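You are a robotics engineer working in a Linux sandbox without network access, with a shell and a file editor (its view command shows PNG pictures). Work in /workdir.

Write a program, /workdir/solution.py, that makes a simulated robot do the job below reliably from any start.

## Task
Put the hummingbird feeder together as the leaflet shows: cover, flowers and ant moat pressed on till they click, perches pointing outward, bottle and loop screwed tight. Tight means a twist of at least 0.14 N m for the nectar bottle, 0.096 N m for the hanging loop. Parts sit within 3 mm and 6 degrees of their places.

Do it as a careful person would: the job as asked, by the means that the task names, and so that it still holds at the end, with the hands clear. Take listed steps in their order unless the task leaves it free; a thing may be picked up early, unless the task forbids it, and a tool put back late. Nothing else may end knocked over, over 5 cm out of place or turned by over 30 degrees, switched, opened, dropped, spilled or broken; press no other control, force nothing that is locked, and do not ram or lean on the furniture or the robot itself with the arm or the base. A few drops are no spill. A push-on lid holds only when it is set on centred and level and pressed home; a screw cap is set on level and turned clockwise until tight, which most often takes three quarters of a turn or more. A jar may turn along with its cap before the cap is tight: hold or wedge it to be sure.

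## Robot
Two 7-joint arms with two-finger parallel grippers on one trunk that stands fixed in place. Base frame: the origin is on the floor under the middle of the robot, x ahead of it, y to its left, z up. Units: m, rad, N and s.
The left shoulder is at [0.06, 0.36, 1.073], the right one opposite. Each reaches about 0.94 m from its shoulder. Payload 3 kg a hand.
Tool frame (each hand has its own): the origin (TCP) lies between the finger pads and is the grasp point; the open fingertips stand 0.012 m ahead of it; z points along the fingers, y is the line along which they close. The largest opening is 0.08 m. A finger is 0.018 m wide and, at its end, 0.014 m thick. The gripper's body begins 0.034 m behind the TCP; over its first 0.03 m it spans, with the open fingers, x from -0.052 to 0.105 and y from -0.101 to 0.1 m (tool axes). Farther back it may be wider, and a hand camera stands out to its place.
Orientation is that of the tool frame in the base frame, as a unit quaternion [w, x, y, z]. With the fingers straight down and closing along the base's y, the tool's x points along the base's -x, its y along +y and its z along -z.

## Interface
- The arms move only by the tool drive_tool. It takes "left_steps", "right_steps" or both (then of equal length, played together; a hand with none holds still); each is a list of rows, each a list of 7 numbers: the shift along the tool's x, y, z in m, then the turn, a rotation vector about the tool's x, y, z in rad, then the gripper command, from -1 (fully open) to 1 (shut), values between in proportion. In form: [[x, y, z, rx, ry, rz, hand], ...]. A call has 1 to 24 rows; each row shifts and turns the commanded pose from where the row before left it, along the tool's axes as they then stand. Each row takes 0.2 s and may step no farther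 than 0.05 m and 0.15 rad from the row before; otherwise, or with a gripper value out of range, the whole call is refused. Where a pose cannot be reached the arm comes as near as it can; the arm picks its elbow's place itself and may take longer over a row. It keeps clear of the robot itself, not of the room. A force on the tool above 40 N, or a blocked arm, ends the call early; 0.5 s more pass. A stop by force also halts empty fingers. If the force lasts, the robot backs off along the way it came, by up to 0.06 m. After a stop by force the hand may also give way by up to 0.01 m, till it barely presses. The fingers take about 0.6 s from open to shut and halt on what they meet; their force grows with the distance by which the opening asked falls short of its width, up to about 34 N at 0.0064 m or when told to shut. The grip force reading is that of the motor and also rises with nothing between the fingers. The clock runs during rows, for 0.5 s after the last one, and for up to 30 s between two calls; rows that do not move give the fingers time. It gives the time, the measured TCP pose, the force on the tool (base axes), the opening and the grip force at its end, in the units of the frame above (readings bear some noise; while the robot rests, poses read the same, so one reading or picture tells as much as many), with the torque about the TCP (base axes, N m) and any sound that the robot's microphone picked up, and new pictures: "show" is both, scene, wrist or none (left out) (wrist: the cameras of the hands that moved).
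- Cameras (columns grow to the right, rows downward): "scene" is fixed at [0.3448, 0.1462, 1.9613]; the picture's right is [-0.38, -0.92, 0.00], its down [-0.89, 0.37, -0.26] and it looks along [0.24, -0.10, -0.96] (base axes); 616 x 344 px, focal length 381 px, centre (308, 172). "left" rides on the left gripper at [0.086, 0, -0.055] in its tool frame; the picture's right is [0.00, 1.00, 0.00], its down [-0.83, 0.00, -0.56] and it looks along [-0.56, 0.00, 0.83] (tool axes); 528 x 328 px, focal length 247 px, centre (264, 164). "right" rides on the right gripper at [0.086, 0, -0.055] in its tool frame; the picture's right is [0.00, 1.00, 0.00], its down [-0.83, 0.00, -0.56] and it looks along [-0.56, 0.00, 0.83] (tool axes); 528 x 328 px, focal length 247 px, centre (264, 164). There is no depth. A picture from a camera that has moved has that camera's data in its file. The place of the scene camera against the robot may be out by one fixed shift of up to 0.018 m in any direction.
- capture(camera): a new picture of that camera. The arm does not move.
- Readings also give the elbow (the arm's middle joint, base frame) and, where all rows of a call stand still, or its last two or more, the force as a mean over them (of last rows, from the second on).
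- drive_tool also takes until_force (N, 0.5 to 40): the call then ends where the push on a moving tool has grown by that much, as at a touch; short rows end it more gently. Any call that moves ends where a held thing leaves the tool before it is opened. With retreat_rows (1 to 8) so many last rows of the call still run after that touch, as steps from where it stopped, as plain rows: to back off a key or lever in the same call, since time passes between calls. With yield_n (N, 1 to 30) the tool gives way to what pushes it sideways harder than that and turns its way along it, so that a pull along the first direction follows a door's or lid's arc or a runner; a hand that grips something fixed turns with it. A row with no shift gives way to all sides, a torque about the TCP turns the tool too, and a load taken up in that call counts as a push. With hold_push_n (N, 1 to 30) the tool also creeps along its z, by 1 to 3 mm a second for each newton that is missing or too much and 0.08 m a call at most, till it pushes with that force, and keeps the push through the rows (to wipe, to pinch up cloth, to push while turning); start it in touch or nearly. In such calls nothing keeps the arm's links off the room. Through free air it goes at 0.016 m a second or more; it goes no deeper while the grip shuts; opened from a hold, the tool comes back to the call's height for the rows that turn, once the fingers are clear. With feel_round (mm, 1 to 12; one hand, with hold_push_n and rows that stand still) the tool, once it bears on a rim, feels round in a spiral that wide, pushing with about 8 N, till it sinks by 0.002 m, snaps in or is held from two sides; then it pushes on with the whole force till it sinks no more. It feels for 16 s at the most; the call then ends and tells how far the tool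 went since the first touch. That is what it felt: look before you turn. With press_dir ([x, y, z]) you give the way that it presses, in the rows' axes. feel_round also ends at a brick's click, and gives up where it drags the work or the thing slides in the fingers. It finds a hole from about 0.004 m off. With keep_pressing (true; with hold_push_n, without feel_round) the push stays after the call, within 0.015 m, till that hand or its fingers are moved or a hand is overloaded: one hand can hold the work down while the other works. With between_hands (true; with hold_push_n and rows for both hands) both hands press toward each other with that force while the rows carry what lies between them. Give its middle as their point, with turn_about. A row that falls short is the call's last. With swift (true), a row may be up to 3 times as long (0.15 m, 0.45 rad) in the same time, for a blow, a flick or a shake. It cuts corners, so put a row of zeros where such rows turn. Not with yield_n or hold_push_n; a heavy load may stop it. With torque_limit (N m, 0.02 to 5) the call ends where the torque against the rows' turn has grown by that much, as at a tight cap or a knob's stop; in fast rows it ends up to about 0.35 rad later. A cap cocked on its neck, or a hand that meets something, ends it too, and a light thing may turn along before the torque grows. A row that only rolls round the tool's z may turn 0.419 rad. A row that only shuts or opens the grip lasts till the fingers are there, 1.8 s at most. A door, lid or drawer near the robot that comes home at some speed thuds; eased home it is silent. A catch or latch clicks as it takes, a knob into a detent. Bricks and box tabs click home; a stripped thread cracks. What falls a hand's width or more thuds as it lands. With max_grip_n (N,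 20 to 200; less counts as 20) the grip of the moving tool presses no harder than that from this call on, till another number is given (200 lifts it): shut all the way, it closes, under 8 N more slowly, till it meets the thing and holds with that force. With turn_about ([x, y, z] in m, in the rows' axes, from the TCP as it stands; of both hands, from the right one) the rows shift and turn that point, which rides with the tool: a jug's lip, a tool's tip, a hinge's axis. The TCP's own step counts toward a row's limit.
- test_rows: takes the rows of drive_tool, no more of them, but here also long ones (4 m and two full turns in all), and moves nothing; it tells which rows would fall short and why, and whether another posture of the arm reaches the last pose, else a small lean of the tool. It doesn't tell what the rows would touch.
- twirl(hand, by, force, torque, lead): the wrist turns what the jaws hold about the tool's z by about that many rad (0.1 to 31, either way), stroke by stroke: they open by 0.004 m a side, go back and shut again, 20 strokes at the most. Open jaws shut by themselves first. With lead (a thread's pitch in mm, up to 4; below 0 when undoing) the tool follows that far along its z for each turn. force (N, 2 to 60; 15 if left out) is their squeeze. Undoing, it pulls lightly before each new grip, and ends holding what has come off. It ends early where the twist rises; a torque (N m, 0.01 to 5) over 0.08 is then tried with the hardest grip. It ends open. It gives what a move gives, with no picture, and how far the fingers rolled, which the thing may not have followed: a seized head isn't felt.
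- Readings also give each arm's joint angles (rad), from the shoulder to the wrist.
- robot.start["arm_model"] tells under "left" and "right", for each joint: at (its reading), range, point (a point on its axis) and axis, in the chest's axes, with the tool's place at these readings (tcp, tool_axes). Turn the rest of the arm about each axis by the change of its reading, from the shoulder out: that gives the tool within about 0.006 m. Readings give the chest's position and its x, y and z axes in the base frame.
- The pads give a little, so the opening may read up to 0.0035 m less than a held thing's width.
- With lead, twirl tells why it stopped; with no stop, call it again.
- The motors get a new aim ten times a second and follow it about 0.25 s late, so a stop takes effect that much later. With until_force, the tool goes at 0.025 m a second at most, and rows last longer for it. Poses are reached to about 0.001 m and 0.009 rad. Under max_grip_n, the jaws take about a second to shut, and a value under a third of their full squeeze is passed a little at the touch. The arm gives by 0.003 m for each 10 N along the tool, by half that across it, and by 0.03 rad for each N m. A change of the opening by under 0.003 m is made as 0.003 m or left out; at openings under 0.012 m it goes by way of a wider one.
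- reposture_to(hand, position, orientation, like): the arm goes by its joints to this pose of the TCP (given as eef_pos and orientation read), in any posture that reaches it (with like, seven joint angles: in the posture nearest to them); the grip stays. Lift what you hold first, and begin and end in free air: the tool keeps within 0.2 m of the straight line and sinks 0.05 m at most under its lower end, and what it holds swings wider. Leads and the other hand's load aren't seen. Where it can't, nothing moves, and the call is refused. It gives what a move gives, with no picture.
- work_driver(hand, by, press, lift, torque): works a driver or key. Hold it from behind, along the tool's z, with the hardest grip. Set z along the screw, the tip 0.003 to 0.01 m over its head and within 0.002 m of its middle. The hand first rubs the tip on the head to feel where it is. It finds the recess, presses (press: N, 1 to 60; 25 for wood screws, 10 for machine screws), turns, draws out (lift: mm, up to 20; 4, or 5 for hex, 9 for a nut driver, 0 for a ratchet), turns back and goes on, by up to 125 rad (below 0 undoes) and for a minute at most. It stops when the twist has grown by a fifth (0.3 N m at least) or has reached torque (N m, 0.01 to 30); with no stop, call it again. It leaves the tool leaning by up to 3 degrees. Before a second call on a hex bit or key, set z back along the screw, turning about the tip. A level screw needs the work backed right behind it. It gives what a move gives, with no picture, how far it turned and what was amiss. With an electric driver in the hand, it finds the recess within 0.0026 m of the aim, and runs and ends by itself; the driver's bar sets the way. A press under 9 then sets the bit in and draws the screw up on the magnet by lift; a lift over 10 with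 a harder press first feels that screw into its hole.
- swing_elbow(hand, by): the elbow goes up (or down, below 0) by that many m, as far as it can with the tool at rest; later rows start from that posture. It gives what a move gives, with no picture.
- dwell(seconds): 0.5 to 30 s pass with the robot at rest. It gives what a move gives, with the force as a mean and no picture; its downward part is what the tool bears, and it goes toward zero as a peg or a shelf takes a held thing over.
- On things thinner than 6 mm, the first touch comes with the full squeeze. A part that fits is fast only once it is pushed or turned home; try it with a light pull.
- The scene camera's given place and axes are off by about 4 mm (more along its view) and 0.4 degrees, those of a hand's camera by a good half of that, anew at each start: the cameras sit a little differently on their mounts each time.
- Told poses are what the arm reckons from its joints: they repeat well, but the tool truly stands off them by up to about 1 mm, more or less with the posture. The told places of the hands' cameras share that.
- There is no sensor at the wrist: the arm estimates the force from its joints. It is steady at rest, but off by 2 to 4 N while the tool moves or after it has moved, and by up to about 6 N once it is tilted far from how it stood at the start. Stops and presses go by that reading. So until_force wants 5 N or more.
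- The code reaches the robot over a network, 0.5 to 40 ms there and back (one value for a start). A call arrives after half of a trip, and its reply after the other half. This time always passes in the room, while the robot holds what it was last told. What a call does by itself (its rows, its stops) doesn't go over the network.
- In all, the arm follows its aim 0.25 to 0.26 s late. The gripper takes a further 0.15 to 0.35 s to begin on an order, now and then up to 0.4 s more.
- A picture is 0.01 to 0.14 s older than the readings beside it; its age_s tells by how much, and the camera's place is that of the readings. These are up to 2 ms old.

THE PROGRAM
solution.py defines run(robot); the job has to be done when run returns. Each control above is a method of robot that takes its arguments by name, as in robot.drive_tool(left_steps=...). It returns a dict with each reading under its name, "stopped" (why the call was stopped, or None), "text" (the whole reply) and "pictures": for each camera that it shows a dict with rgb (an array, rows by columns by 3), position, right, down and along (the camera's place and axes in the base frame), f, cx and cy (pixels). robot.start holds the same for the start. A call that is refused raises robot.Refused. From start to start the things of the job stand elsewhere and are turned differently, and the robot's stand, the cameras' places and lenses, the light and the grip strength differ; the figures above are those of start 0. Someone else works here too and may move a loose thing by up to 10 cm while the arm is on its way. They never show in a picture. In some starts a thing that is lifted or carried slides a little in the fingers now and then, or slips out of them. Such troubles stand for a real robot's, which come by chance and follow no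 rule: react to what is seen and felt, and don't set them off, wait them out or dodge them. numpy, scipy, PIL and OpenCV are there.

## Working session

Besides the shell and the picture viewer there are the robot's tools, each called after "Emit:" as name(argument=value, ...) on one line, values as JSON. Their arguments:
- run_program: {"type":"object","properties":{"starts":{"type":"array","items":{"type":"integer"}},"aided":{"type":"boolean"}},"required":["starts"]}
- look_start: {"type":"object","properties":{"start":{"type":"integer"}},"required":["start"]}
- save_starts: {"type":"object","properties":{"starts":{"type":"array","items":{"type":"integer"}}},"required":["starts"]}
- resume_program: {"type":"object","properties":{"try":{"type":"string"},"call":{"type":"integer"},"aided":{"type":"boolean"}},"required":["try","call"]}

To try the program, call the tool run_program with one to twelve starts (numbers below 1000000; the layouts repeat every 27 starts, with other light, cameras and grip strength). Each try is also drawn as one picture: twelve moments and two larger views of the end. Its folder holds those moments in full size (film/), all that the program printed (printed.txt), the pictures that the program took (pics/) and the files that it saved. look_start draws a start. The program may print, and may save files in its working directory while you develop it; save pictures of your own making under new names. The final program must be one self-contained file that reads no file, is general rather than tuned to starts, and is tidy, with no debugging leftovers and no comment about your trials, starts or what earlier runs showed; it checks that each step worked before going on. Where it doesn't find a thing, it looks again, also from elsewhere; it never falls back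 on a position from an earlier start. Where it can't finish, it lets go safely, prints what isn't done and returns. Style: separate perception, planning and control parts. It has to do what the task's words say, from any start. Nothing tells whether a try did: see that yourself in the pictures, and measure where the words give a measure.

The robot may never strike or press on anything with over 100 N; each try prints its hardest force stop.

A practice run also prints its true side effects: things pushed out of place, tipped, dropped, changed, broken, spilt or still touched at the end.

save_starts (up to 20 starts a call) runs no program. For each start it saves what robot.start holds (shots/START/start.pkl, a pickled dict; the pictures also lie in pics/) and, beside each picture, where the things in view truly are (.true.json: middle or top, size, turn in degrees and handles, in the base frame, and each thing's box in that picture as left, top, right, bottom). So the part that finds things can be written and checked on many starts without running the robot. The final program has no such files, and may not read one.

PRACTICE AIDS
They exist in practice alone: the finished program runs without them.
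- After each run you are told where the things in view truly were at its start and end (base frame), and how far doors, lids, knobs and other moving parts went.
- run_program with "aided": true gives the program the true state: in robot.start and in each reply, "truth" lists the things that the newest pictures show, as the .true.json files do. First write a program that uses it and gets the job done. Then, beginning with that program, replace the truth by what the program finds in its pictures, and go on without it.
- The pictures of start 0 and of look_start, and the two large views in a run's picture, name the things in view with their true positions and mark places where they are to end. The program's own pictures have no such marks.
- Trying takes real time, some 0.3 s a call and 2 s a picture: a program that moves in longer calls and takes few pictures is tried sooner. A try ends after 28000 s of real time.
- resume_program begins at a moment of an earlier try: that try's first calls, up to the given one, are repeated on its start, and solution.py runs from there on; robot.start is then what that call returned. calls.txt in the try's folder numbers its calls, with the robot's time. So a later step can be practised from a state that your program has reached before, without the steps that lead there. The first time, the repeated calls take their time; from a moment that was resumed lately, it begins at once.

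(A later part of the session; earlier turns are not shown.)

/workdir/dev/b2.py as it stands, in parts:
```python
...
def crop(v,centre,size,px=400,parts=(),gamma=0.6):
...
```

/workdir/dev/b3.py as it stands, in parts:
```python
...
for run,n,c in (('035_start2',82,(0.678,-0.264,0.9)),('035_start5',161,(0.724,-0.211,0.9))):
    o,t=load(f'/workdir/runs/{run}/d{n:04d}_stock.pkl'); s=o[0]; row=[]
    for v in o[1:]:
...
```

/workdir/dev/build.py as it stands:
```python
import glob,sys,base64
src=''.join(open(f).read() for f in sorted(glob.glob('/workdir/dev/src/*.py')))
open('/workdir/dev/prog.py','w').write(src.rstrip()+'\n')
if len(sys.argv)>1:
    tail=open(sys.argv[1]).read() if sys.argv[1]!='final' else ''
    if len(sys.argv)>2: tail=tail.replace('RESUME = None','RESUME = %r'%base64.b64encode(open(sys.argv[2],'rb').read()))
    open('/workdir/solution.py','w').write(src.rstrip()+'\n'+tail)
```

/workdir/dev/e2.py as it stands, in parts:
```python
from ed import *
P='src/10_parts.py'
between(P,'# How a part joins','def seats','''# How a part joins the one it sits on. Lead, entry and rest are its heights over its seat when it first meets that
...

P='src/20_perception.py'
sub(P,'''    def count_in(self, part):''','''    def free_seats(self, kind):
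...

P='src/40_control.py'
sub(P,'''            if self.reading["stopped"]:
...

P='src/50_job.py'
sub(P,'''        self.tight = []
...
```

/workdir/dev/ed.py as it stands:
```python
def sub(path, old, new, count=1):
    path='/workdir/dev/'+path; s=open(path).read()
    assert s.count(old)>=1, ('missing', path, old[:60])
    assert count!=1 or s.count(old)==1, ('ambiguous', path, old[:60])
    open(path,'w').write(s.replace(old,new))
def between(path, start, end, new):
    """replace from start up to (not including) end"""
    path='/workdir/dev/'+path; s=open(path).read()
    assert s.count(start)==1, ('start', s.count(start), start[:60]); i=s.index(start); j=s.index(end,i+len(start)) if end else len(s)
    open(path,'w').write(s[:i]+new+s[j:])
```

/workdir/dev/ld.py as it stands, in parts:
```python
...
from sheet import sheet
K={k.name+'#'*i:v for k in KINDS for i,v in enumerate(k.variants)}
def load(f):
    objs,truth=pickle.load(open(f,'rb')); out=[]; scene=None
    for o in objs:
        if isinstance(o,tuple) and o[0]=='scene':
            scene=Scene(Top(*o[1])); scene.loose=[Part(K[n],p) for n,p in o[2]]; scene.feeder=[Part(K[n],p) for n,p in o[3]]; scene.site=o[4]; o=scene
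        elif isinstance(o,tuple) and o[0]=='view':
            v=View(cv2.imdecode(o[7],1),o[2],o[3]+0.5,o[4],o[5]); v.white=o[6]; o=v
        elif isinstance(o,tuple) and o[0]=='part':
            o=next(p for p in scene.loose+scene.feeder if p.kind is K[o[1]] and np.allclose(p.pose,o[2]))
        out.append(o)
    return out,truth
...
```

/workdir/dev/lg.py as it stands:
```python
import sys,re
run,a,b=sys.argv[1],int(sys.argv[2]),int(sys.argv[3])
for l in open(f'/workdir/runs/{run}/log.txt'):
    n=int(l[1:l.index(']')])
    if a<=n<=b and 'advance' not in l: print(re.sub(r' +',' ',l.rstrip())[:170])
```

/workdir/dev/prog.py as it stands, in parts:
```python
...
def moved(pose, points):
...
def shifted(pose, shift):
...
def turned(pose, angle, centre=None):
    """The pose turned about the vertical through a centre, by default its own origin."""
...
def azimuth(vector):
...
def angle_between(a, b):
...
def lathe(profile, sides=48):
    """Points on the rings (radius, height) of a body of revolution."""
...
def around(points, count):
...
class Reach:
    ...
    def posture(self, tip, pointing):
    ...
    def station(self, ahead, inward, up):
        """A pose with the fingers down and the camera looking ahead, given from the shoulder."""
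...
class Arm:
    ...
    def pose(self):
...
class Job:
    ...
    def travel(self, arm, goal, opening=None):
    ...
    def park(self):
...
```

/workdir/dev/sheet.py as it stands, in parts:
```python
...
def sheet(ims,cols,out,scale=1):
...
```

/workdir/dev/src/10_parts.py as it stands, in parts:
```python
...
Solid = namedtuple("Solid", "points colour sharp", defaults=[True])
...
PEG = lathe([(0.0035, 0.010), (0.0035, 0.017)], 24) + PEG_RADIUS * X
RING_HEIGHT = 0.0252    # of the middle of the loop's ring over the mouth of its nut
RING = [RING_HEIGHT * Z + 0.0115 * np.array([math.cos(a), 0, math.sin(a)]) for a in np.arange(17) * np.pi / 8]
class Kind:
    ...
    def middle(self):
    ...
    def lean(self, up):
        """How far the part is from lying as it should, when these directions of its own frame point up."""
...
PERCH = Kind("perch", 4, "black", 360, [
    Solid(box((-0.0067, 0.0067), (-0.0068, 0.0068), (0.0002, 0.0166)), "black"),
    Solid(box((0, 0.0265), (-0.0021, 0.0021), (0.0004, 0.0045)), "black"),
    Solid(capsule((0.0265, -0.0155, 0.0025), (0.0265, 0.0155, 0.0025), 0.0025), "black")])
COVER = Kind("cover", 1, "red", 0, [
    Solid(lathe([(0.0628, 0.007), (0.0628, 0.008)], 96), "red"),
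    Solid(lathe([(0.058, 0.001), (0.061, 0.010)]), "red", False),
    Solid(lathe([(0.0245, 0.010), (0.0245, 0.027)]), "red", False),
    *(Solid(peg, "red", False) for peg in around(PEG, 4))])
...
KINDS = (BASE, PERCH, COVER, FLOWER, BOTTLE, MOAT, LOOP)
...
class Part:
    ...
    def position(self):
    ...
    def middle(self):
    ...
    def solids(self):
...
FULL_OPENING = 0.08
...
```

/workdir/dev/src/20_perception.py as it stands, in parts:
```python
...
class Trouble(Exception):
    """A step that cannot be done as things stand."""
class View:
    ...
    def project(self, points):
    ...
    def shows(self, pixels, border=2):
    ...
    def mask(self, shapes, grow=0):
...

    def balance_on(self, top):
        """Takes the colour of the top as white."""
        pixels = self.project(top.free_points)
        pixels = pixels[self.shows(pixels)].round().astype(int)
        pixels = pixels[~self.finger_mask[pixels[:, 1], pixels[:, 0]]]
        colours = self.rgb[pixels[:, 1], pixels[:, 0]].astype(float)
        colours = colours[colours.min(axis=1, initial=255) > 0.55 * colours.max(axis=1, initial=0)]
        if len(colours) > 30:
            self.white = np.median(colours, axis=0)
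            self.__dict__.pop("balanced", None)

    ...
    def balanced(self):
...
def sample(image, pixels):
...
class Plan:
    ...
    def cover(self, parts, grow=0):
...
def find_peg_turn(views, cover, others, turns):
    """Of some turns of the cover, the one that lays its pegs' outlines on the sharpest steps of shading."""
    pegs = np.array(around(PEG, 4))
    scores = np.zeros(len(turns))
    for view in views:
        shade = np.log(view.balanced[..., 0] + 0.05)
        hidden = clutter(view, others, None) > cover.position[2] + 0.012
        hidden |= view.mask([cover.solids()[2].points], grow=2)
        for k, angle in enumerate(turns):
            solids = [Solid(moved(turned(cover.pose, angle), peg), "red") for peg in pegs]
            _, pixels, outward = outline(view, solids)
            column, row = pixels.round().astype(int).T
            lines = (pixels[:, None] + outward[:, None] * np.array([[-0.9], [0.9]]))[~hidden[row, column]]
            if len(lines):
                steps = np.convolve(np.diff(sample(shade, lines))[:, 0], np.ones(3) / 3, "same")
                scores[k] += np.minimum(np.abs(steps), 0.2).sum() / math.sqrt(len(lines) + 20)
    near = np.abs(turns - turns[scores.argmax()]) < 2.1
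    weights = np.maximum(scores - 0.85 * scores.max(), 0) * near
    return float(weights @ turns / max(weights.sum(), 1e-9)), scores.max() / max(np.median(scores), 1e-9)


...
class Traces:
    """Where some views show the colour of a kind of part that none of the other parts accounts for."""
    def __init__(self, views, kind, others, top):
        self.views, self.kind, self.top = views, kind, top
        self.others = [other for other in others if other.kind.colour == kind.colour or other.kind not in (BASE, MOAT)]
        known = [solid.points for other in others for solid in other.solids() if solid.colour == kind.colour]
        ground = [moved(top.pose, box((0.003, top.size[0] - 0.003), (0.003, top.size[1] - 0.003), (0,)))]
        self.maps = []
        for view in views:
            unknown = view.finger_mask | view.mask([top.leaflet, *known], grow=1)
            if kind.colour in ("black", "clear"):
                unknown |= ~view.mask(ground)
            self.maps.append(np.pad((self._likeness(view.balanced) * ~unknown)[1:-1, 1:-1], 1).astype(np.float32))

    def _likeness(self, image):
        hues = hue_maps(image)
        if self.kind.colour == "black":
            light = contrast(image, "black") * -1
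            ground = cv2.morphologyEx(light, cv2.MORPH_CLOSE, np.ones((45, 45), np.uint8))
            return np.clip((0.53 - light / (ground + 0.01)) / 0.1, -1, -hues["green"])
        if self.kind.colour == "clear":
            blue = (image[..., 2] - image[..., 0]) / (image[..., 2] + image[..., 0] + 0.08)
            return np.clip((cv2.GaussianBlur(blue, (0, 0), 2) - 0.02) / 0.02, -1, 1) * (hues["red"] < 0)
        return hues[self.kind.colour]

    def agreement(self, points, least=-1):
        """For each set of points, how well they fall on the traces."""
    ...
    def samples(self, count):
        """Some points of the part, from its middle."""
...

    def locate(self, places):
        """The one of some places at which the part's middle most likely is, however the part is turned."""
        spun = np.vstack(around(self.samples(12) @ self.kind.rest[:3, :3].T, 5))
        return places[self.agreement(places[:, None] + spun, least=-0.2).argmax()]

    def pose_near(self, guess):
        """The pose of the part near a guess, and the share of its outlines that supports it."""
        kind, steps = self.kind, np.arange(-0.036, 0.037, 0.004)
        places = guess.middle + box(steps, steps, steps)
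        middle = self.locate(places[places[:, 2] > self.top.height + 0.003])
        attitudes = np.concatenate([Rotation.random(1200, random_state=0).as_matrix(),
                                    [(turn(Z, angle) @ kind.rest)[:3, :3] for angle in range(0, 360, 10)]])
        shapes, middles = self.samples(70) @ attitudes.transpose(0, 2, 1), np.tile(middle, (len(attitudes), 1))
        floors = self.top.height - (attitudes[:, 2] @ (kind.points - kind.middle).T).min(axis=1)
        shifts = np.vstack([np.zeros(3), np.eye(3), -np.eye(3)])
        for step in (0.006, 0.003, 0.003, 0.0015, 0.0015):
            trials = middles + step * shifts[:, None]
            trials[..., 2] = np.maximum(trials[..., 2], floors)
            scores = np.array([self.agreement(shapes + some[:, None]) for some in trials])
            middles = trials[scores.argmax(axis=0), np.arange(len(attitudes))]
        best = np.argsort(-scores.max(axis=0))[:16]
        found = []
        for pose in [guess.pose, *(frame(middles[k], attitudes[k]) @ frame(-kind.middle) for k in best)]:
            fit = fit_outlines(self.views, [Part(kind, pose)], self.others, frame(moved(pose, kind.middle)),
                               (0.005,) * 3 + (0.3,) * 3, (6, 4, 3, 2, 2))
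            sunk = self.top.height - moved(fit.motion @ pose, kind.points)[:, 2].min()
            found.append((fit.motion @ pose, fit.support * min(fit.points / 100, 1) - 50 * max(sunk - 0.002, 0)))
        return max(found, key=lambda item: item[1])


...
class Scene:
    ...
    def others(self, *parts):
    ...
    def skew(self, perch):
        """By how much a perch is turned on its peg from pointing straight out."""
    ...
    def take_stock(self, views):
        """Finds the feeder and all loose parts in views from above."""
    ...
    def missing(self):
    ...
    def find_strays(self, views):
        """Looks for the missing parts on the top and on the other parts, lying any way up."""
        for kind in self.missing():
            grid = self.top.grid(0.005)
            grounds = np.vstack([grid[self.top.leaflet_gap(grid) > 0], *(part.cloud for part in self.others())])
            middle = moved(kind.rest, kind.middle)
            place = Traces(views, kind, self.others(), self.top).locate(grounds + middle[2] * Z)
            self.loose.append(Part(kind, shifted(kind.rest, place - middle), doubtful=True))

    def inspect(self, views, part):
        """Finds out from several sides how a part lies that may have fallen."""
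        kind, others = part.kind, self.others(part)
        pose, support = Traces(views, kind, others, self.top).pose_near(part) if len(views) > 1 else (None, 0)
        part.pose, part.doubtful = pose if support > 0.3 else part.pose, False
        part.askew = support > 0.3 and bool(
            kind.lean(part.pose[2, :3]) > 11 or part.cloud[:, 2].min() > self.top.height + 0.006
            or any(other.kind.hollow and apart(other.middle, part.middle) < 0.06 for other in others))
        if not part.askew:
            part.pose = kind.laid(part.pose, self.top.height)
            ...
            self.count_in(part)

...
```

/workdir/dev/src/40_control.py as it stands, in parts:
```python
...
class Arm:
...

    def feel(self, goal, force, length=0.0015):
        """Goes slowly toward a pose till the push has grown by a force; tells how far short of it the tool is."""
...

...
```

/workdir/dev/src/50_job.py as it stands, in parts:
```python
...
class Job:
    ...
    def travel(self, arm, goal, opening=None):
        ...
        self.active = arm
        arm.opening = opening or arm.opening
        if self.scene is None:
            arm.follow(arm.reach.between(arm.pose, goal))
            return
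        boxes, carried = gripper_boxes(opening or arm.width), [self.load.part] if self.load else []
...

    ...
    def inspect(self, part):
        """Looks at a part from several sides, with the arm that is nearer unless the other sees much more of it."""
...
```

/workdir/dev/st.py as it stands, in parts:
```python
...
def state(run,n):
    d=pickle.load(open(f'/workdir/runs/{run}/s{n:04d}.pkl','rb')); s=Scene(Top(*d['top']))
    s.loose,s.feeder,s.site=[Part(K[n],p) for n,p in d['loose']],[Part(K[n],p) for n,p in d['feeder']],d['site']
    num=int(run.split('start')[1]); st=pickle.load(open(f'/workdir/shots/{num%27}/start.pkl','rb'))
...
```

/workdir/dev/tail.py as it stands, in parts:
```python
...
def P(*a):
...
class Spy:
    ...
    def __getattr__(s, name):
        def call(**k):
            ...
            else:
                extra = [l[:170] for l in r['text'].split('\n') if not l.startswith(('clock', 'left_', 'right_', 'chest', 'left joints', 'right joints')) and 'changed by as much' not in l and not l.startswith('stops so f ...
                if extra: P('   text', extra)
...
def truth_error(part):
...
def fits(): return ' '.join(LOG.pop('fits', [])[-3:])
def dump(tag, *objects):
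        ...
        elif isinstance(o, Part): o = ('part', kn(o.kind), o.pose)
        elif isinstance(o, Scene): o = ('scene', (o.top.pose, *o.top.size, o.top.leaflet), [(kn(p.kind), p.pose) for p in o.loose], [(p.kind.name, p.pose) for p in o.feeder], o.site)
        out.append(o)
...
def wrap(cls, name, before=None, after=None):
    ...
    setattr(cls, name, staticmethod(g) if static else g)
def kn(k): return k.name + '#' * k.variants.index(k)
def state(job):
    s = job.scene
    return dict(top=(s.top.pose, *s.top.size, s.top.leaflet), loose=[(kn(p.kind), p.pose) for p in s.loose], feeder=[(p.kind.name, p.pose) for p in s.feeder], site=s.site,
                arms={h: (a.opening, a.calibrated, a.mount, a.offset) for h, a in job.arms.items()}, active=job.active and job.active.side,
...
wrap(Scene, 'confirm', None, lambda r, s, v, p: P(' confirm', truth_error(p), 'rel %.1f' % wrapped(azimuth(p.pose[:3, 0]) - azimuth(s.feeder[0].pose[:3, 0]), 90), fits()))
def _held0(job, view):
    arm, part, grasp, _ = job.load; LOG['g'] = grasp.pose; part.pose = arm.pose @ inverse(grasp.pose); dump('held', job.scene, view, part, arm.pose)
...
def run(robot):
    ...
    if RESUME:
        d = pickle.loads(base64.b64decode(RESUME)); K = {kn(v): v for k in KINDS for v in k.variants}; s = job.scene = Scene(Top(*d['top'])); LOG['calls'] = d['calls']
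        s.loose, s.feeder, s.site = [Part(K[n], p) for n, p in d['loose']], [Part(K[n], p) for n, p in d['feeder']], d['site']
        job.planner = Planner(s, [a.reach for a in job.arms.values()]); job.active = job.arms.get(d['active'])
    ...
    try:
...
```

```bash
cd /workdir/dev; cat > f2.py <<'EOF'
from ed import *
sub('ld.py',"K={k.name+'#'*i:v for k in KINDS for i,v in enumerate(k.variants)}","K={k.name+'#'*i:k for k in KINDS for i in range(6)}\ndef mk(o):\n    p=Part(K[o[0]],o[1])\n    if len(o)>2: p.doubtful,p.askew=o[2:4]\n    return p")
sub('ld.py',"scene.loose=[Part(K[n],p) for n,p in o[2]]; scene.feeder=[Part(K[n],p) for n,p in o[3]]","scene.loose=[mk(x) for x in o[2]]; scene.feeder=[mk(x) for x in o[3]]")
sub('st.py',"[Part(K[n],p) for n,p in d['loose']],[Part(K[n],p) for n,p in d['feeder']]","[mk(x) for x in d['loose']],[mk(x) for x in d['feeder']]")
sub('tail.py',"def kn(k): return k.name + '#' * k.variants.index(k)","def kn(k): return k.name")
sub('tail.py',"[(kn(p.kind), p.pose) for p in o.loose]","[(kn(p.kind), p.pose, p.doubtful, p.askew) for p in o.loose]")
sub('tail.py',"loose=[(kn(p.kind), p.pose) for p in s.loose]","loose=[(kn(p.kind), p.pose, p.doubtful, p.askew) for p in s.loose], unchecked=[s.feeder.index(p) for p in job.unchecked]")
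sub('tail.py',"K = {kn(v): v for k in KINDS for v in k.variants};","K = {k.name + '#' * i: k for k in KINDS for i in range(6)};")
sub('tail.py',"s.loose, s.feeder, s.site = [Part(K[n], p) for n, p in d['loose']], [Part(K[n], p) for n, p in d['feeder']], d['site']",
"""s.loose, s.feeder, s.site = [Part(K[x[0]], x[1]) for x in d['loose']], [Part(K[n], p) for n, p in d['feeder']], d['site']
        for p, x in zip(s.loose, d['loose']): p.doubtful, p.askew = x[2:] or (False, False)
        job.unchecked = [s.feeder[k] for k in d.get('unchecked', [])]""")
sub('tail.py',"def _held0(","""wrap(Scene, 'inspect', lambda s, views, p: dump('inspect', s, p, *views), lambda r, s, views, p: P(' inspect', p.kind.name, len(views), 'askew', p.askew, 'fitted', p in s.feeder, p.middle.round(3), 'lean %.0f' % p.kind.lean(p.pose[2, :3]), truth_error(p), fits()))
wrap(Scene, 'find_strays', None, lambda r, s, views: P(' strays', ' '.join('%s%s' % (p.kind.name[:3], p.middle.round(3)) for p in s.loose if p.doubtful)))
wrap(Job, 'trim', lambda job, p: P('TRIM', p.position.round(3), 'skew %.1f' % job.scene.skew(p)), lambda r, job, p: P(' trimmed', 'skew %.1f' % job.scene.skew(p)))
wrap(Job, 'recover', lambda job, t: P('SETBACK', t))
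def _held0(""")
EOF
python f2.py; python build.py; python lg.py 035_start17 300 345 | head -60; grep -n "joint 1" ../runs/035_start17/log.txt | head -3;  grep -c "elbow off" ../runs/035*/log.txt; head -5 ../runs/035_start17/calls.txt | cut -c1-400
```

```text
[300] text ['the right tool went since the first touch: [-0.0001, 0.0, -0.0063]', 'heard: snap', 'stopped in row 2 (right hand): it sank and bears again, or is held from 
[300] search z 0.9325 True
[303] feeder cover turn 0.0 [ 0.7323 -0.3811 0.908 ] err [ 0.3 -0.1 2. ] yaw 0.1 tilt 0/0 0.70/263
[303] confirm err [0.8 0.1 1.7] yaw -0.4 tilt 0/0 rel 16.3 0.98/102
[303] MOVE right flower seat cost 1.5 [0.786 0.052] -> [ 0.778 -0.382] pitch 20 t887
[305] measure flower err [ 2. -0.8 1.2] yaw 0.6 tilt 0/0 0.99/86
[314] held [ 0.3 0.4 -0.2] [-0.2 -0.2 -0.5] w 0.0257 err [ 2.2 -0.7 1.5] yaw 1.7 tilt 0/0 0.90/104
[314] feeder cover turn -0.1 [ 0.7328 -0.3819 0.908 ] err [ 0.8 -0.9 2. ] yaw -0.1 tilt 0/0 0.73/206
[319] press 6 -0.6 False
[320] text ['heard: snap']
[320] press 14 -0.1 True
[324] feeder cover turn 0.1 [ 0.7329 -0.3822 0.908 ] err [ 0.9 -1.2 2. ] yaw 0.0 tilt 0/0 0.84/286
[324] confirm err [ 0.7 -1.1 1.7] yaw 0.6 tilt 0/0 rel 0.4 0.89/74
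[324] MOVE left flower lay cost 0.0 [0.692 0.202] -> [ 0.673 -0.028] pitch 0 t925
[324] calib left False [0. 0. 0.] [0. 0. 0.] top 0.8860
[326] elbow off left [-0.07 -0.2 0.15]
[327] measure flower err [ 3.4 -0.4 1.2] yaw -0.5 tilt 0/0 0.42/90 0.35/89 0.68/85
[328] elbow off left [-0.06 -0.21 0.16]
[329] elbow off left [-0.06 -0.21 0.16]
[330] elbow off left [-0.07 -0.21 0.16]
[331] elbow off left [-0.07 -0.21 0.16]
[332] elbow off left [-0.06 -0.21 0.16]
[333] elbow off left [-0.06 -0.21 0.16]
[334] elbow off left [-0.06 -0.21 0.16]
[335] text ['left hand out of reach, approached as far as the arm can: row 6 (row 6: joint 1 at its end (1 is at the shoulder); short by 0.023 m and 0.017 rad)']
[335] elbow off left [-0.1 -0.14 0.14]
[336] text ['left hand out of reach, approached as far as the arm can: row 1 (row 1: joint 1 at its end (1 is at the shoulder); short by 0.023 m and 0.017 rad)']
[336] elbow off left [-0.1 -0.14 0.14]
[337] text ['left hand out of reach, approached as far as the arm can: row 1 (row 1: joint 1 at its end (1 is at the shoulder); short by 0.023 m and 0.017 rad)']
[337] elbow off left [-0.1 -0.14 0.14]
[338] text ['left hand out of reach, approached as far as the arm can: row 1 (row 1: joint 1 at its end (1 is at the shoulder); short by 0.023 m and 0.017 rad)']
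[338] elbow off left [-0.1 -0.14 0.14]
[338] ! carry_out the left arm falls short of its goal
[339] elbow off left [-0.1 -0.14 0.14]
[340] text ['left hand out of reach, approached as far as the arm can: row 1 (row 1: joint 1 at its end (1 is at the shoulder); short by 0.019 m and 0.0 rad)']
[340] elbow off left [-0.1 -0.14 0.13]
[341] elbow off left [-0.07 -0.21 0.18]
[342] elbow off left [-0.06 -0.22 0.18]
[343] elbow off left [-0.06 -0.22 0.18]
[344] elbow off left [-0.07 -0.21 0.18]
[345] elbow off left [-0.06 -0.27 0.11]
135:[335]    text ['left hand out of reach, approached as far as the arm can: row 6 (row 6: joint 1 at its end (1 is at the shoulder); short by 0.023 m and 0.017 rad)']
137:[336]    text ['left hand out of reach, approached as far as the arm can: row 1 (row 1: joint 1 at its end (1 is at the shoulder); short by 0.023 m and 0.017 rad)']
139:[337]    text ['left hand out of reach, approached as far as the arm can: row 1 (row 1: joint 1 at its end (1 is at the shoulder); short by 0.023 m and 0.017 rad)']
../runs/035_start0/log.txt:21
../runs/035_start1/log.txt:5
../runs/035_start10/log.txt:28
../runs/035_start14/log.txt:50
../runs/035_start15/log.txt:21
../runs/035_start16/log.txt:0
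../runs/035_start17/log.txt:249
../runs/035_start18/log.txt:152
../runs/035_start2/log.txt:126
../runs/035_start4/log.txt:8
../runs/035_start5/log.txt:138
../runs/035_start8/log.txt:0
1 1.7 s drive_tool
2 1.7 s capture
3 3.2 s drive_tool
4 3.2 s capture
5 5.1 s drive_tool
```

```bash
cd /workdir/dev; cat > p_elbow.py <<'EOF'

def run(robot):
    job = Job(robot)
    arm = job.arms['left']
    def show(tag):
        r = arm.reading; p = arm.pose
        e = arm.reach.posture(p[:3, 3], p[:3, 2]).elbow - r['left_elbow']
        print(tag, 't%.0f' % r['clock'], np.round(r['left_joint angles'], 2), 'e', np.round(e, 2), 'z %.3f' % r['left_elbow'][2])
    print(np.round(robot.start['arm_model']['left']['range'], 2).tolist())
    show('start')
    for k in range(3):
        for st in Job.STATIONS + Job.MORE_STATIONS:
            job.travel(arm, arm.reach.station(*st), FULL_OPENING)
        job.park(); show('parked')
    p = arm.pose; q = Rotation.from_matrix(p[:3, :3]).as_quat()
    for by in (0.3,):
        try:
            arm.reading = robot.swing_elbow(hand='left', by=by); show('swing'); print(arm.reading['text'][:200])
        except robot.Refused as e: print('refused', e)
    for k in range(2):
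        for st in Job.STATIONS + Job.MORE_STATIONS:
            job.travel(arm, arm.reach.station(*st), FULL_OPENING)
        job.park(); show('parked')
    like = list(robot.start['left_joint angles']); like[6] = arm.reading['left_joint angles'][6]
    try:
        arm.reading = robot.reposture_to(hand='left', position=list(arm.reading['left_eef_pos']), orientation=list(arm.reading['left_orientation']), like=like); show('repost'); print(arm.reading['text'][:200])
    except robot.Refused as e: print('refused', e)
    job.travel(arm, arm.reach.station(*Job.STATIONS[0]), FULL_OPENING); show('after')
EOF
python build.py p_elbow.py
```

```text
(no output)
```

Emit:
run_program(starts=[17], aided=true)

```text
start 17: the program ran to its end; ended at 100 s after 49 calls; force stops 0; side effects: none; picture: runs/036_start17/film.png
truly, at the start (base frame, m): feeder base middle [0.735, -0.367, 0.898], turned -106.0 degrees; feeder perch middle [0.665, -0.206, 0.893], turned -94.0 degrees; feeder perch middle [0.712, 0.138, 0.893], turned -57.0 degrees; feeder perch middle [0.655, 0.259, 0.893], turned -6.0 degrees; feeder perch middle [0.65, 0.318, 0.893], turned -4.0 degrees; feeder cover middle [0.717, -0.072, 0.898], turned -65.0 degrees; feeder flower middle [0.649, 0.08, 0.892], turned -101.0 degrees; feeder flower middle [0.692, 0.202, 0.892], turned -62.0 degrees; feeder flower middle [0.759, 0.247, 0.892], turned 49.0 degrees; feeder flower middle [0.785, 0.052, 0.892], turned -43.0 degrees; nectar bottle middle [0.784, -0.552, 0.913], turned -100.0 degrees; ant moat middle [0.658, -0.53, 0.902], turned 111.0 degrees; hanging loop middle [0.939, -0.185, 0.893], turned 16.0 degrees
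truly, at the end (base frame, m): feeder base middle [0.735, -0.367, 0.898], turned -106.0 degrees; feeder perch middle [0.665, -0.206, 0.893], turned -94.0 degrees; feeder perch middle [0.712, 0.138, 0.893], turned -57.0 degrees; feeder perch middle [0.655, 0.259, 0.893], turned -6.0 degrees; feeder perch middle [0.65, 0.318, 0.893], turned -4.0 degrees; feeder cover middle [0.717, -0.072, 0.898], turned -65.0 degrees; feeder flower middle [0.649, 0.08, 0.892], turned -101.0 degrees; feeder flower middle [0.692, 0.202, 0.892], turned -62.0 degrees; feeder flower middle [0.759, 0.247, 0.892], turned 49.0 degrees; feeder flower middle [0.785, 0.052, 0.892], turned -43.0 degrees; nectar bottle middle [0.784, -0.552, 0.913], turned -100.0 degrees; ant moat middle [0.658, -0.53, 0.902], turned 111.0 degrees; hanging loop middle [0.939, -0.185, 0.893], turned 16.0 degrees
[[-2.86, 2.86], [-1.73, 1.73], [-2.86, 2.86], [0.1, 3.04], [-2.86, 2.86], [-0.58, 3.12], [-3.65, 2.08]]
start t0 [ 0.18 -0.3   0.18  2.04  0.05  1.4   0.34] e [0.01 0.02 0.  ] z 1.399
parked t18 [ 0.31 -0.66 -0.35  2.41 -0.22  1.37  0.07] e [ 0.   -0.08  0.01] z 1.370
parked t38 [ 0.67 -0.79 -0.61  2.4  -0.42  1.45  0.28] e [-0.01 -0.16  0.03] z 1.343
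parked t57 [ 1.14 -1.12 -0.83  2.36 -0.73  1.7   0.59] e [-0.06 -0.28  0.12] z 1.261
swing t59 [ 0.08 -0.62 -0.18  2.42 -0.1   1.35 -0.04] e [ 0.   -0.04  0.  ] z 1.377
clock: 59.4
left_eef_pos: [0.4216, 0.4103, 1.1626]
left_orientation: [-0.002, 0.001, 1.0, -0.002]
left_wrist_force: [-2.8, -0.4, -1.3]
left_ft_torque: [0.23, -0.25, 0.08]
left_width: 0.08
left_gripper
parked t79 [ 0.38 -0.69 -0.41  2.42 -0.26  1.37  0.11] e [ 0.   -0.1   0.01] z 1.365
parked t96 [ 0.77 -0.84 -0.66  2.39 -0.48  1.48  0.33] e [-0.01 -0.19  0.05] z 1.333
repost t98 [ 0.01 -0.62 -0.12  2.42 -0.07  1.34 -0.07] e [ 0.   -0.03  0.  ] z 1.378
clock: 98.4
left_eef_pos: [0.4213, 0.4097, 1.163]
left_orientation: [-0.001, 0.002, 1.0, -0.001]
left_wrist_force: [-1.8, -0.5, 0.7]
left_ft_torque: [0.12, -0.41, 0.08]
left_width: 0.08
left_gripper_f
after t100 [ 0.03 -0.44 -0.11  2.26 -0.04  1.33 -0.06] e [ 0.   -0.02  0.  ] z 1.394
```

```bash
cd /workdir/dev; cat > f3.py <<'EOF'
from ed import *
sub('src/40_control.py','''    def feel(self, goal''','''    def lift_elbow(self):
        """Brings the elbow back up if it has wandered aside."""
        pose = self.pose
        if np.linalg.norm(self.reach.posture(pose[:3, 3], pose[:3, 2]).elbow - self.reading[f"{self.side}_elbow"]) > 0.07:
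            with contextlib.suppress(self.robot.Refused):
                self.reading = self.robot.swing_elbow(hand=self.side, by=0.3)

    def unwind(self):
        """Takes the arm back to its first posture if its shoulder has wound up."""
        first, now = (reading[f"{self.side}_joint angles"] for reading in (self.robot.start, self.reading))
        if abs(now[0] - first[0]) > 1.2:
            with contextlib.suppress(self.robot.Refused):
                self.reading = self.robot.reposture_to(
                    hand=self.side, position=list(self.reading[f"{self.side}_eef_pos"]),
                    orientation=list(self.reading[f"{self.side}_orientation"]), like=[*first[:6], now[6]])

    def feel(self, goal''')
sub('src/50_job.py','''        arm.opening = opening or arm.opening
        if self.scene is None:''','''        arm.opening = opening or arm.opening
        if not self.load:
            arm.lift_elbow()
        if self.scene is None:''')
sub('src/50_job.py','''FULL_OPENING)
        self.active = None''','''FULL_OPENING)
            self.active.unwind()
        self.active = None''')
sub('tail.py',"                extra = [l","                if name != 'drive_tool': P('   call', name, k.get('hand'), np.round(r[k['hand'] + '_joint angles'], 1))\n                extra = [l")
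EOF
python f3.py; python build.py
cat > i1.py <<'EOF'
from ld import *
from b2 import crop
ims=[]
for run,n in (('035_start2',82),('035_start5',161)):
    fs=sorted(glob.glob(f'/workdir/runs/{run}/d*_stock.pkl')); print([f[-15:] for f in fs][:6])
    f=[x for x in fs if int(x[-14:-10])>n][0]
    o,t=load(f); s=o[0]; views=o[1:]
    t0=time.time(); s.take_stock(views); print(len(views),'stock %.1f'%(time.time()-t0),[k.name for k in s.missing()],[(p.kind.name,p.middle.round(3)) for p in s.loose if p.doubtful])
    t0=time.time(); s.find_strays(views); print('strays %.1f'%(time.time()-t0),[(p.kind.name,p.middle.round(3)) for p in s.loose if p.doubtful])
    print([(x['centre'],x['yaw'],x['tilt']) for x in t if 'perch' in x['name']])
    p=s.loose[-1]
    vs=sorted([v for v in views if v.shows(v.project(p.middle[None]))[0]],key=lambda v:np.linalg.norm(v.eye-p.middle))[:4]
    t0=time.time(); pose,sup=Traces(vs,p.kind,s.others(p),s.top).pose_near(p); print('%.1f'%(time.time()-t0),sup)
    s.inspect(vs,p); print(p.askew,p.middle.round(4),azimuth(p.pose[:3,0]),angle_between(p.pose[:3,2],Z))
    ims+=[crop(v,p.middle,0.05,300,[p]) for v in vs]
sheet(ims,4,'a.png')
EOF
OMP_NUM_THREADS=1 python i1.py
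```

```text
['d0017_stock.pkl', 'd0064_stock.pkl', 'd0082_stock.pkl', 'd0102_stock.pkl', 'd0120_stock.pkl', 'd0140_stock.pkl']
8 stock 4.8 ['perch'] []
strays 0.4 [('perch', array([0.664, 0.019, 0.908]))]
[([0.709, -0.253, 0.897], -97.0, 0), ([0.59, 0.217, 0.893], -69.0, 0), ([0.61, 0.391, 0.893], -110.0, 0), ([0.675, 0.173, 0.893], -57.0, 0)]
1.0 0.4434782608695652
True [0.663  0.0257 0.9092] -9.328443058160914 64.88962529962474
['d0017_stock.pkl', 'd0061_stock.pkl', 'd0092_stock.pkl', 'd0143_stock.pkl', 'd0161_stock.pkl', 'd0182_stock.pkl']
8 stock 6.5 ['perch'] []
strays 0.5 [('perch', array([ 0.709, -0.018,  0.91 ]))]
[([0.731, -0.188, 0.895], 148.0, 151), ([0.659, 0.242, 0.893], -93.0, 0), ([0.751, 0.211, 0.893], -78.0, 0), ([0.757, 0.332, 0.893], 158.0, 0)]
1.2 0.44
True [ 0.7092 -0.0186  0.9101] -65.18431565503322 36.80217410194721
```

View /workdir/dev/a.png

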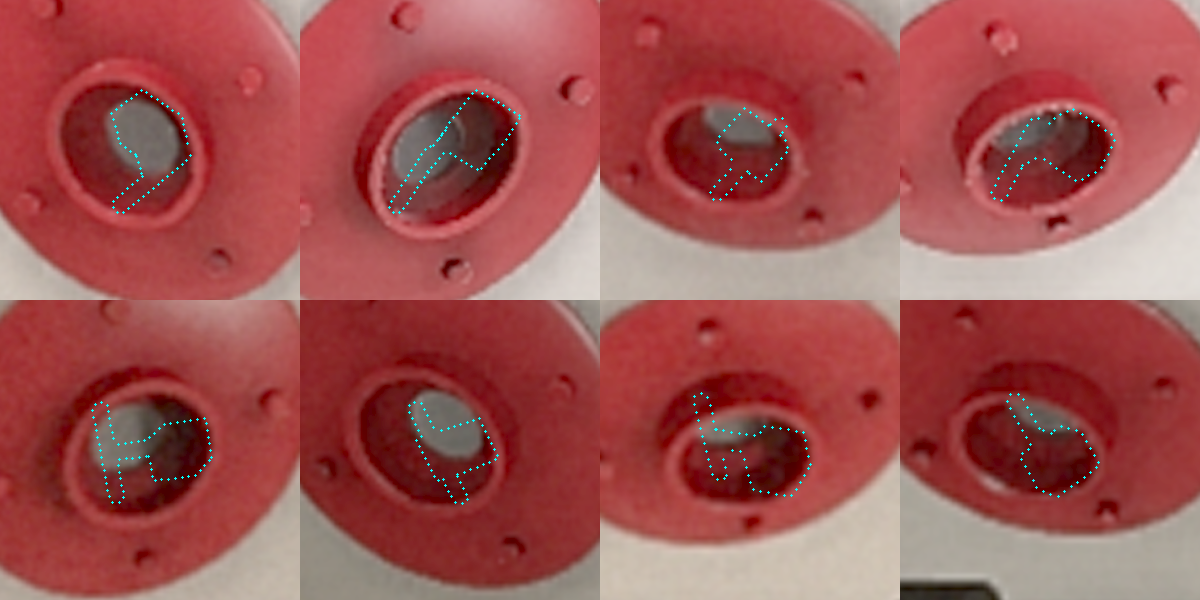

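```bash
cd /workdir/dev; cat > i2.py <<'EOF'
from ld import *
from b2 import crop
ims=[]
for run,n,cs in (('035_start2',102,[(0.709,-0.253,0.897),(0.664,0.019,0.908)]),('035_start5',182,[(0.731,-0.188,0.895),(0.709,-0.018,0.91)])):
    o,t=load(f'/workdir/runs/{run}/d{n:04d}_stock.pkl'); s=o[0]; views=o[1:]
    s.take_stock(views); T=Traces(views,PERCH,s.others(),s.top)
    for c in map(np.array,cs):
        print(c,T.agreement(c[None,None]+np.vstack(around(T.samples(12),5)),-0.2))
        ks=sorted([k for k,v in enumerate(views) if v.shows(v.project(c[None]))[0]],key=lambda k:np.linalg.norm(views[k].eye-c))[:3]
        for k in ks:
            v=views[k]; ims.append(crop(v,c,0.05,200)); rgb=v.rgb
            v.rgb=np.repeat((127+127*T.maps[k])[...,None],3,2).astype(np.uint8); ims.append(crop(v,c,0.05,200,gamma=1)); v.rgb=rgb
            q=v.project(c[None])[0].round().astype(int); print(v.balanced[q[1],q[0]].round(2))
sheet(ims,6,'a.png')
EOF
OMP_NUM_THREADS=1 python i2.py
```

```text
[ 0.709 -0.253  0.897] [0.26614594]
[0.19 0.08 0.08]
[0.1  0.06 0.07]
[0.36 0.09 0.1 ]
[0.664 0.019 0.908] [0.31461167]
[0.4  0.39 0.39]
[0.37 0.35 0.36]
[0.35 0.09 0.08]
[ 0.731 -0.188  0.895] [0.23928104]
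[0.41 0.27 0.28]
[0.41 0.07 0.07]
[0.33 0.07 0.08]
[ 0.709 -0.018  0.91 ] [0.27762526]
[0.23 0.18 0.16]
[0.55 0.54 0.55]
[0.42 0.1  0.1 ]
```

View /workdir/dev/a.png

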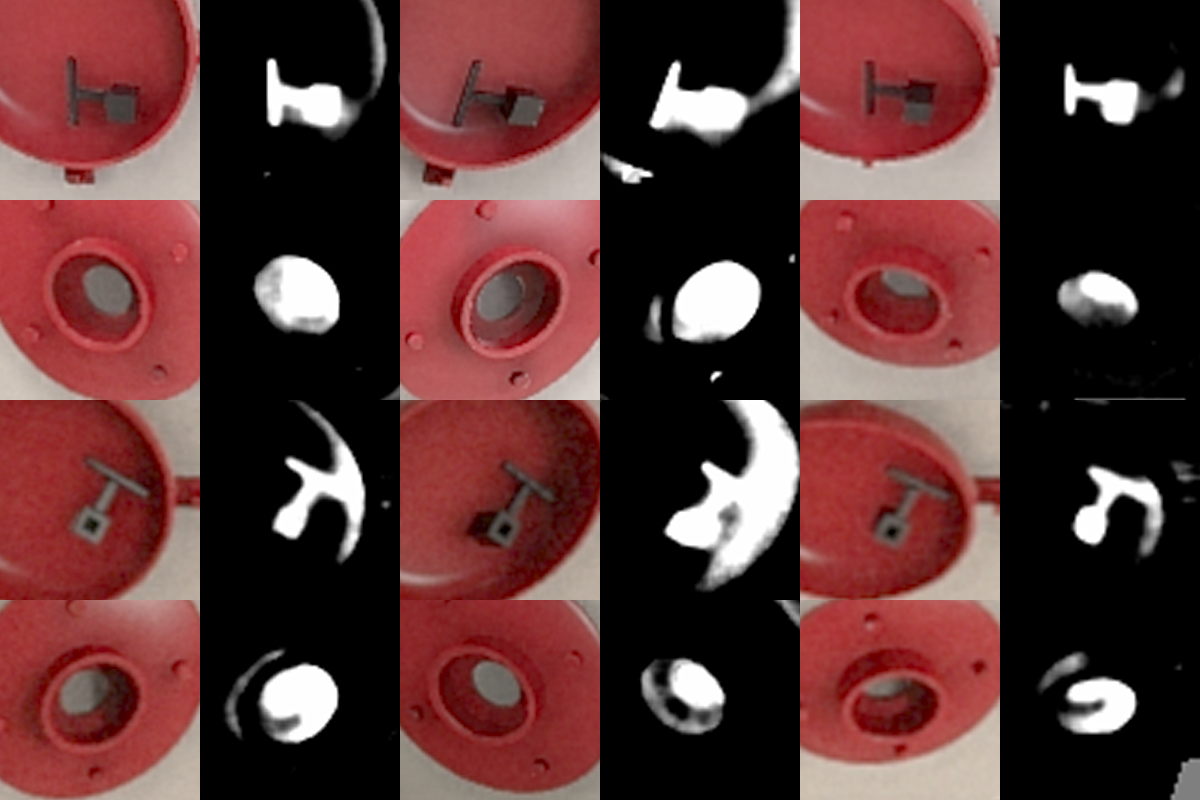

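```bash
cd /workdir/dev; cat > f4.py <<'EOF'
from ed import *
sub('src/10_parts.py','''RING_HEIGHT =''','''SOCKET = lathe([(0.0245, 0.010), (0.0245, 0.027)])      # of the cover, for the bottle
RING_HEIGHT =''')
sub('src/10_parts.py','''Solid(lathe([(0.0245, 0.010), (0.0245, 0.027)]), "red", False)''','''Solid(SOCKET, "red", False)''')
sub('src/20_perception.py','''view.mask([cover.solids()[2].points], grow=2)''','''view.mask([moved(cover.pose, SOCKET)], grow=2)''')
sub('src/20_perception.py','''        ground = [moved(top.pose''','''        known += [moved(other.pose, SOCKET) for other in others if other.kind is COVER]      # it is dark in there
        ground = [moved(top.pose''')
sub('src/20_perception.py','''-1, -hues["green"])''','''-1, -np.maximum(hues["green"], hues["red"]))''')
EOF
python f4.py; python build.py; OMP_NUM_THREADS=1 python i1.py
```

```text
['d0017_stock.pkl', 'd0064_stock.pkl', 'd0082_stock.pkl', 'd0102_stock.pkl', 'd0120_stock.pkl', 'd0140_stock.pkl']
8 stock 5.7 ['perch'] []
strays 0.5 [('perch', array([0.936, 0.071, 0.89 ]))]
[([0.709, -0.253, 0.897], -97.0, 0), ([0.59, 0.217, 0.893], -69.0, 0), ([0.61, 0.391, 0.893], -110.0, 0), ([0.675, 0.173, 0.893], -57.0, 0)]
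1.3 0.19393939393939394
False [0.936  0.0713 0.8898] 0.0 0.0
['d0017_stock.pkl', 'd0061_stock.pkl', 'd0092_stock.pkl', 'd0143_stock.pkl', 'd0161_stock.pkl', 'd0182_stock.pkl']
8 stock 6.9 ['perch'] []
strays 0.5 [('perch', array([ 0.735, -0.193,  0.895]))]
[([0.731, -0.188, 0.895], 148.0, 151), ([0.659, 0.242, 0.893], -93.0, 0), ([0.751, 0.211, 0.893], -78.0, 0), ([0.757, 0.332, 0.893], 158.0, 0)]
1.3 0.6639344262295082
True [ 0.7325 -0.1879  0.9009] 146.54370107729991 149.3049079857572
```

View /workdir/dev/a.png

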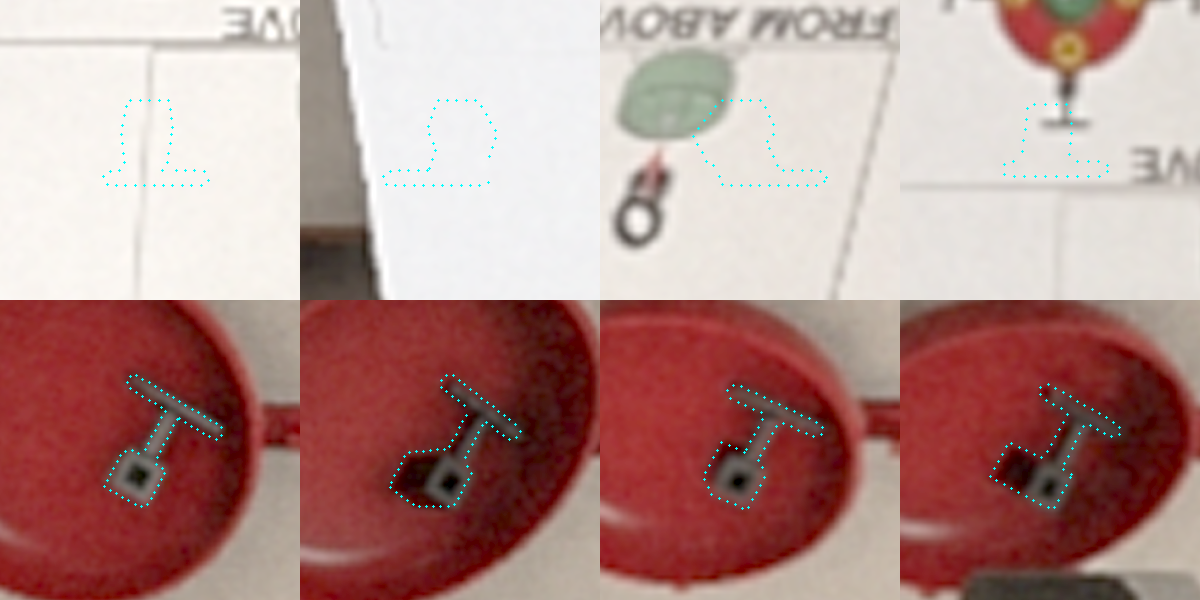

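```bash
cd /workdir/dev; cat > i2.py <<'EOF'
from ld import *
from b2 import crop
ims=[]
for run,n,cs in (('035_start2',102,[(0.709,-0.253,0.897),(0.936,0.071,0.89)]),):
    o,t=load(f'/workdir/runs/{run}/d{n:04d}_stock.pkl'); s=o[0]; views=o[1:]
    s.take_stock(views); T=Traces(views,PERCH,s.others(),s.top); print(s.top.leaflet.round(3))
    for c in map(np.array,cs):
        pts=c[None,None]+np.vstack(around(T.samples(12),5))
        print(c,T.agreement(pts,-0.2),[np.maximum(sample(m,v.project(pts)),-0.2).mean().round(2) for v,m in zip(views,T.maps)])
    for v,m in zip(views,T.maps): ims.append(np.repeat((127+127*m)[...,None],3,2).astype(np.uint8)//2+v.rgb//2)
sheet(ims,3,'a.png')
EOF
OMP_NUM_THREADS=1 python i2.py
```

```text
[[ 0.776  0.408  0.884]
 [ 0.763 -0.019  0.884]
 [ 0.916 -0.024  1.154]
 [ 0.929  0.404  1.154]]
[ 0.709 -0.253  0.897] [0.05977514] [np.float32(0.0), np.float32(0.0), np.float32(-0.0), np.float32(0.14), np.float32(0.09), np.float32(0.1), np.float32(0.11), np.float32(0.05)]
[0.936 0.071 0.89 ] [0.05915888] [np.float32(0.0), np.float32(0.0), np.float32(0.0), np.float32(0.0), np.float32(0.67), np.float32(-0.2), np.float32(0.0), np.float32(0.0)]
```

View /workdir/dev/a.png

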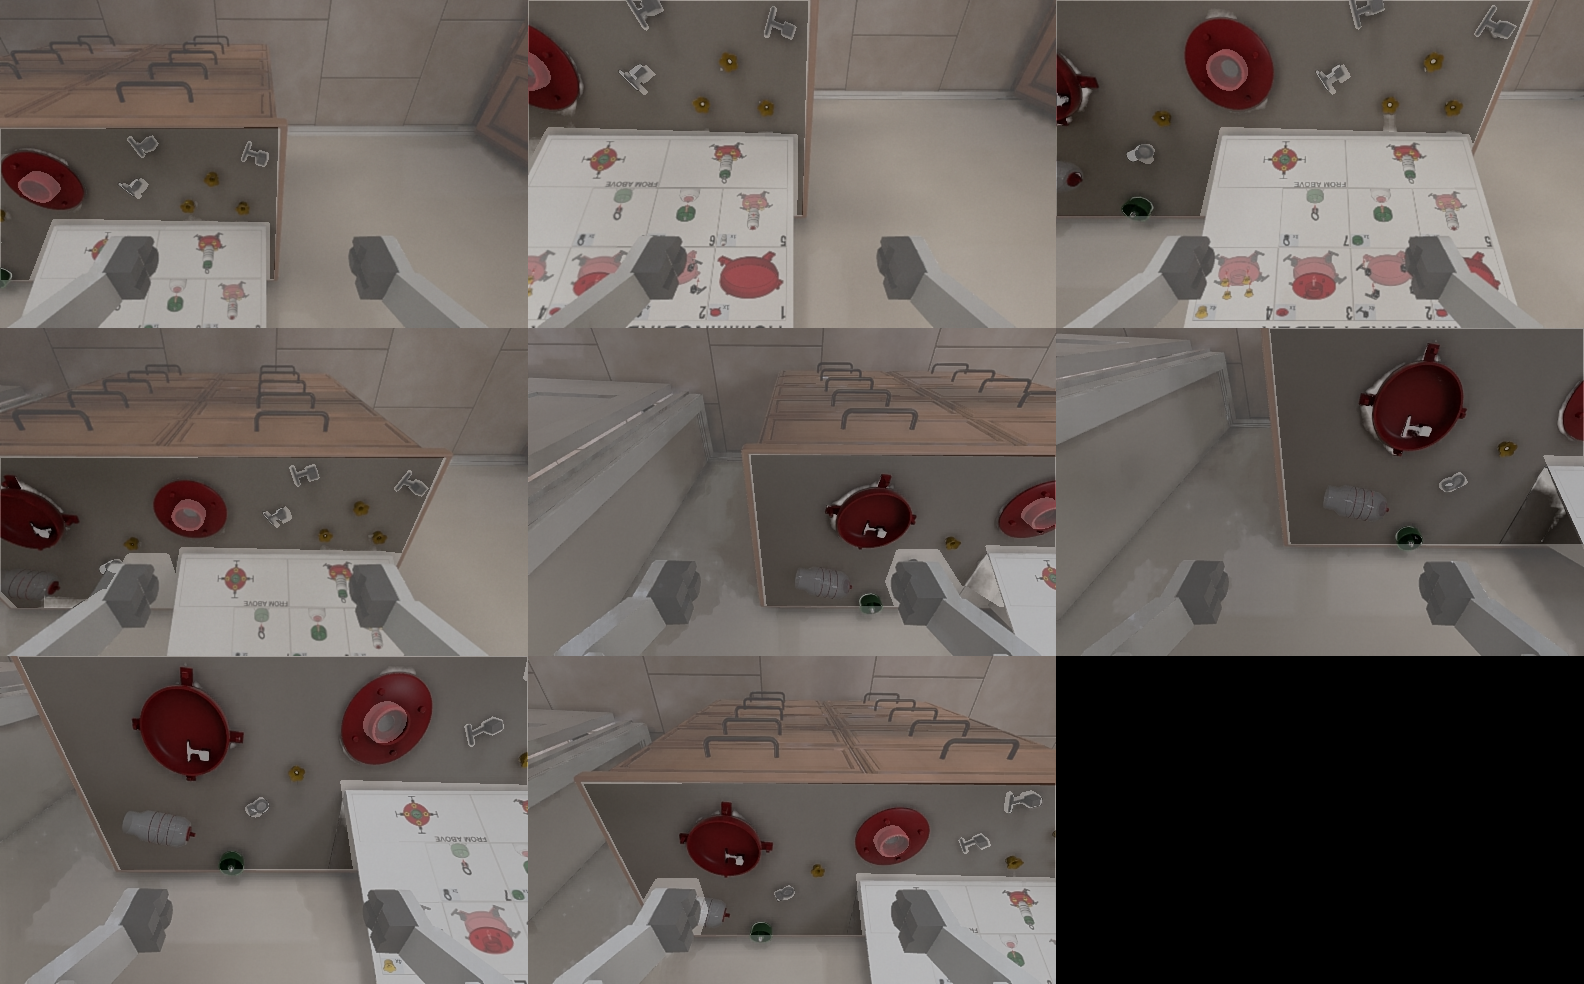

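```bash
cd /workdir/dev; cat > f5.py <<'EOF'
from ed import *
between('src/20_perception.py','    def locate(self, places):','    def pose_near(','''    def locate(self, places, count=1):
        """The places, well apart, at which the part's middle most likely is, however the part is turned."""
        spun = np.vstack(around(self.samples(12) @ self.kind.rest[:3, :3].T, 5))
        scores, found = self.agreement(places[:, None] + spun, least=-0.2), []
        for _ in range(count):
            found.append(places[scores.argmax()])
            scores[np.linalg.norm(places - found[-1], axis=1) < 0.03 + self.kind.radius] = -1
        return found

''')
sub('src/20_perception.py','''middle = self.locate(places[places[:, 2] > self.top.height + 0.003])''','''middle, = self.locate(places[places[:, 2] > self.top.height + 0.003])''')
between('src/20_perception.py','''            middle = moved(kind.rest, kind.middle)''','''    def inspect(''','''            middle, found = moved(kind.rest, kind.middle), []
            for place in Traces(views, kind, self.others(), self.top).locate(grounds + middle[2] * Z, 6):
                guess = Part(kind, shifted(kind.rest, place - middle))
                nearest = sorted((view for view in views if view.sees(place, self.top)),
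                                 key=lambda view: np.linalg.norm(view.eye - place))[:4]
                if len(nearest) > 1:
                    found.append(Traces(nearest, kind, self.others(), self.top).pose_near(guess))
            pose, support = max(found, key=lambda item: item[1], default=(None, 0))
            if support < 0.3:
                raise Trouble(f"a {kind.name} is not in sight")
            self.loose.append(Part(kind, pose, doubtful=True))

''')
sub('src/20_perception.py','''    def balance_on(self, top):''','''    def sees(self, point, top):
        column, row = pixel = self.project(point).round().astype(int)
        return self.shows(pixel, 10) and not (self.finger_mask | self.mask([top.leaflet]))[row, column]

    def balance_on(self, top):''')
EOF
python f5.py; python build.py; OMP_NUM_THREADS=1 python i1.py
```

```text
['d0017_stock.pkl', 'd0064_stock.pkl', 'd0082_stock.pkl', 'd0102_stock.pkl', 'd0120_stock.pkl', 'd0140_stock.pkl']
8 stock 5.8 ['perch'] []
strays 3.6 [('perch', array([ 0.707, -0.243,  0.906]))]
[([0.709, -0.253, 0.897], -97.0, 0), ([0.59, 0.217, 0.893], -69.0, 0), ([0.61, 0.391, 0.893], -110.0, 0), ([0.675, 0.173, 0.893], -57.0, 0)]
1.3 0.546448087431694
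True [ 0.707  -0.2434  0.9056] -164.04161718070628 79.78277494750348
['d0017_stock.pkl', 'd0061_stock.pkl', 'd0092_stock.pkl', 'd0143_stock.pkl', 'd0161_stock.pkl', 'd0182_stock.pkl']
8 stock 7.0 ['perch'] []
strays 1.8 [('perch', array([ 0.732, -0.188,  0.901]))]
[([0.731, -0.188, 0.895], 148.0, 151), ([0.659, 0.242, 0.893], -93.0, 0), ([0.751, 0.211, 0.893], -78.0, 0), ([0.757, 0.332, 0.893], 158.0, 0)]
1.4 0.644
True [ 0.732  -0.1881  0.9018] 143.78679867770185 147.4115373870387
```

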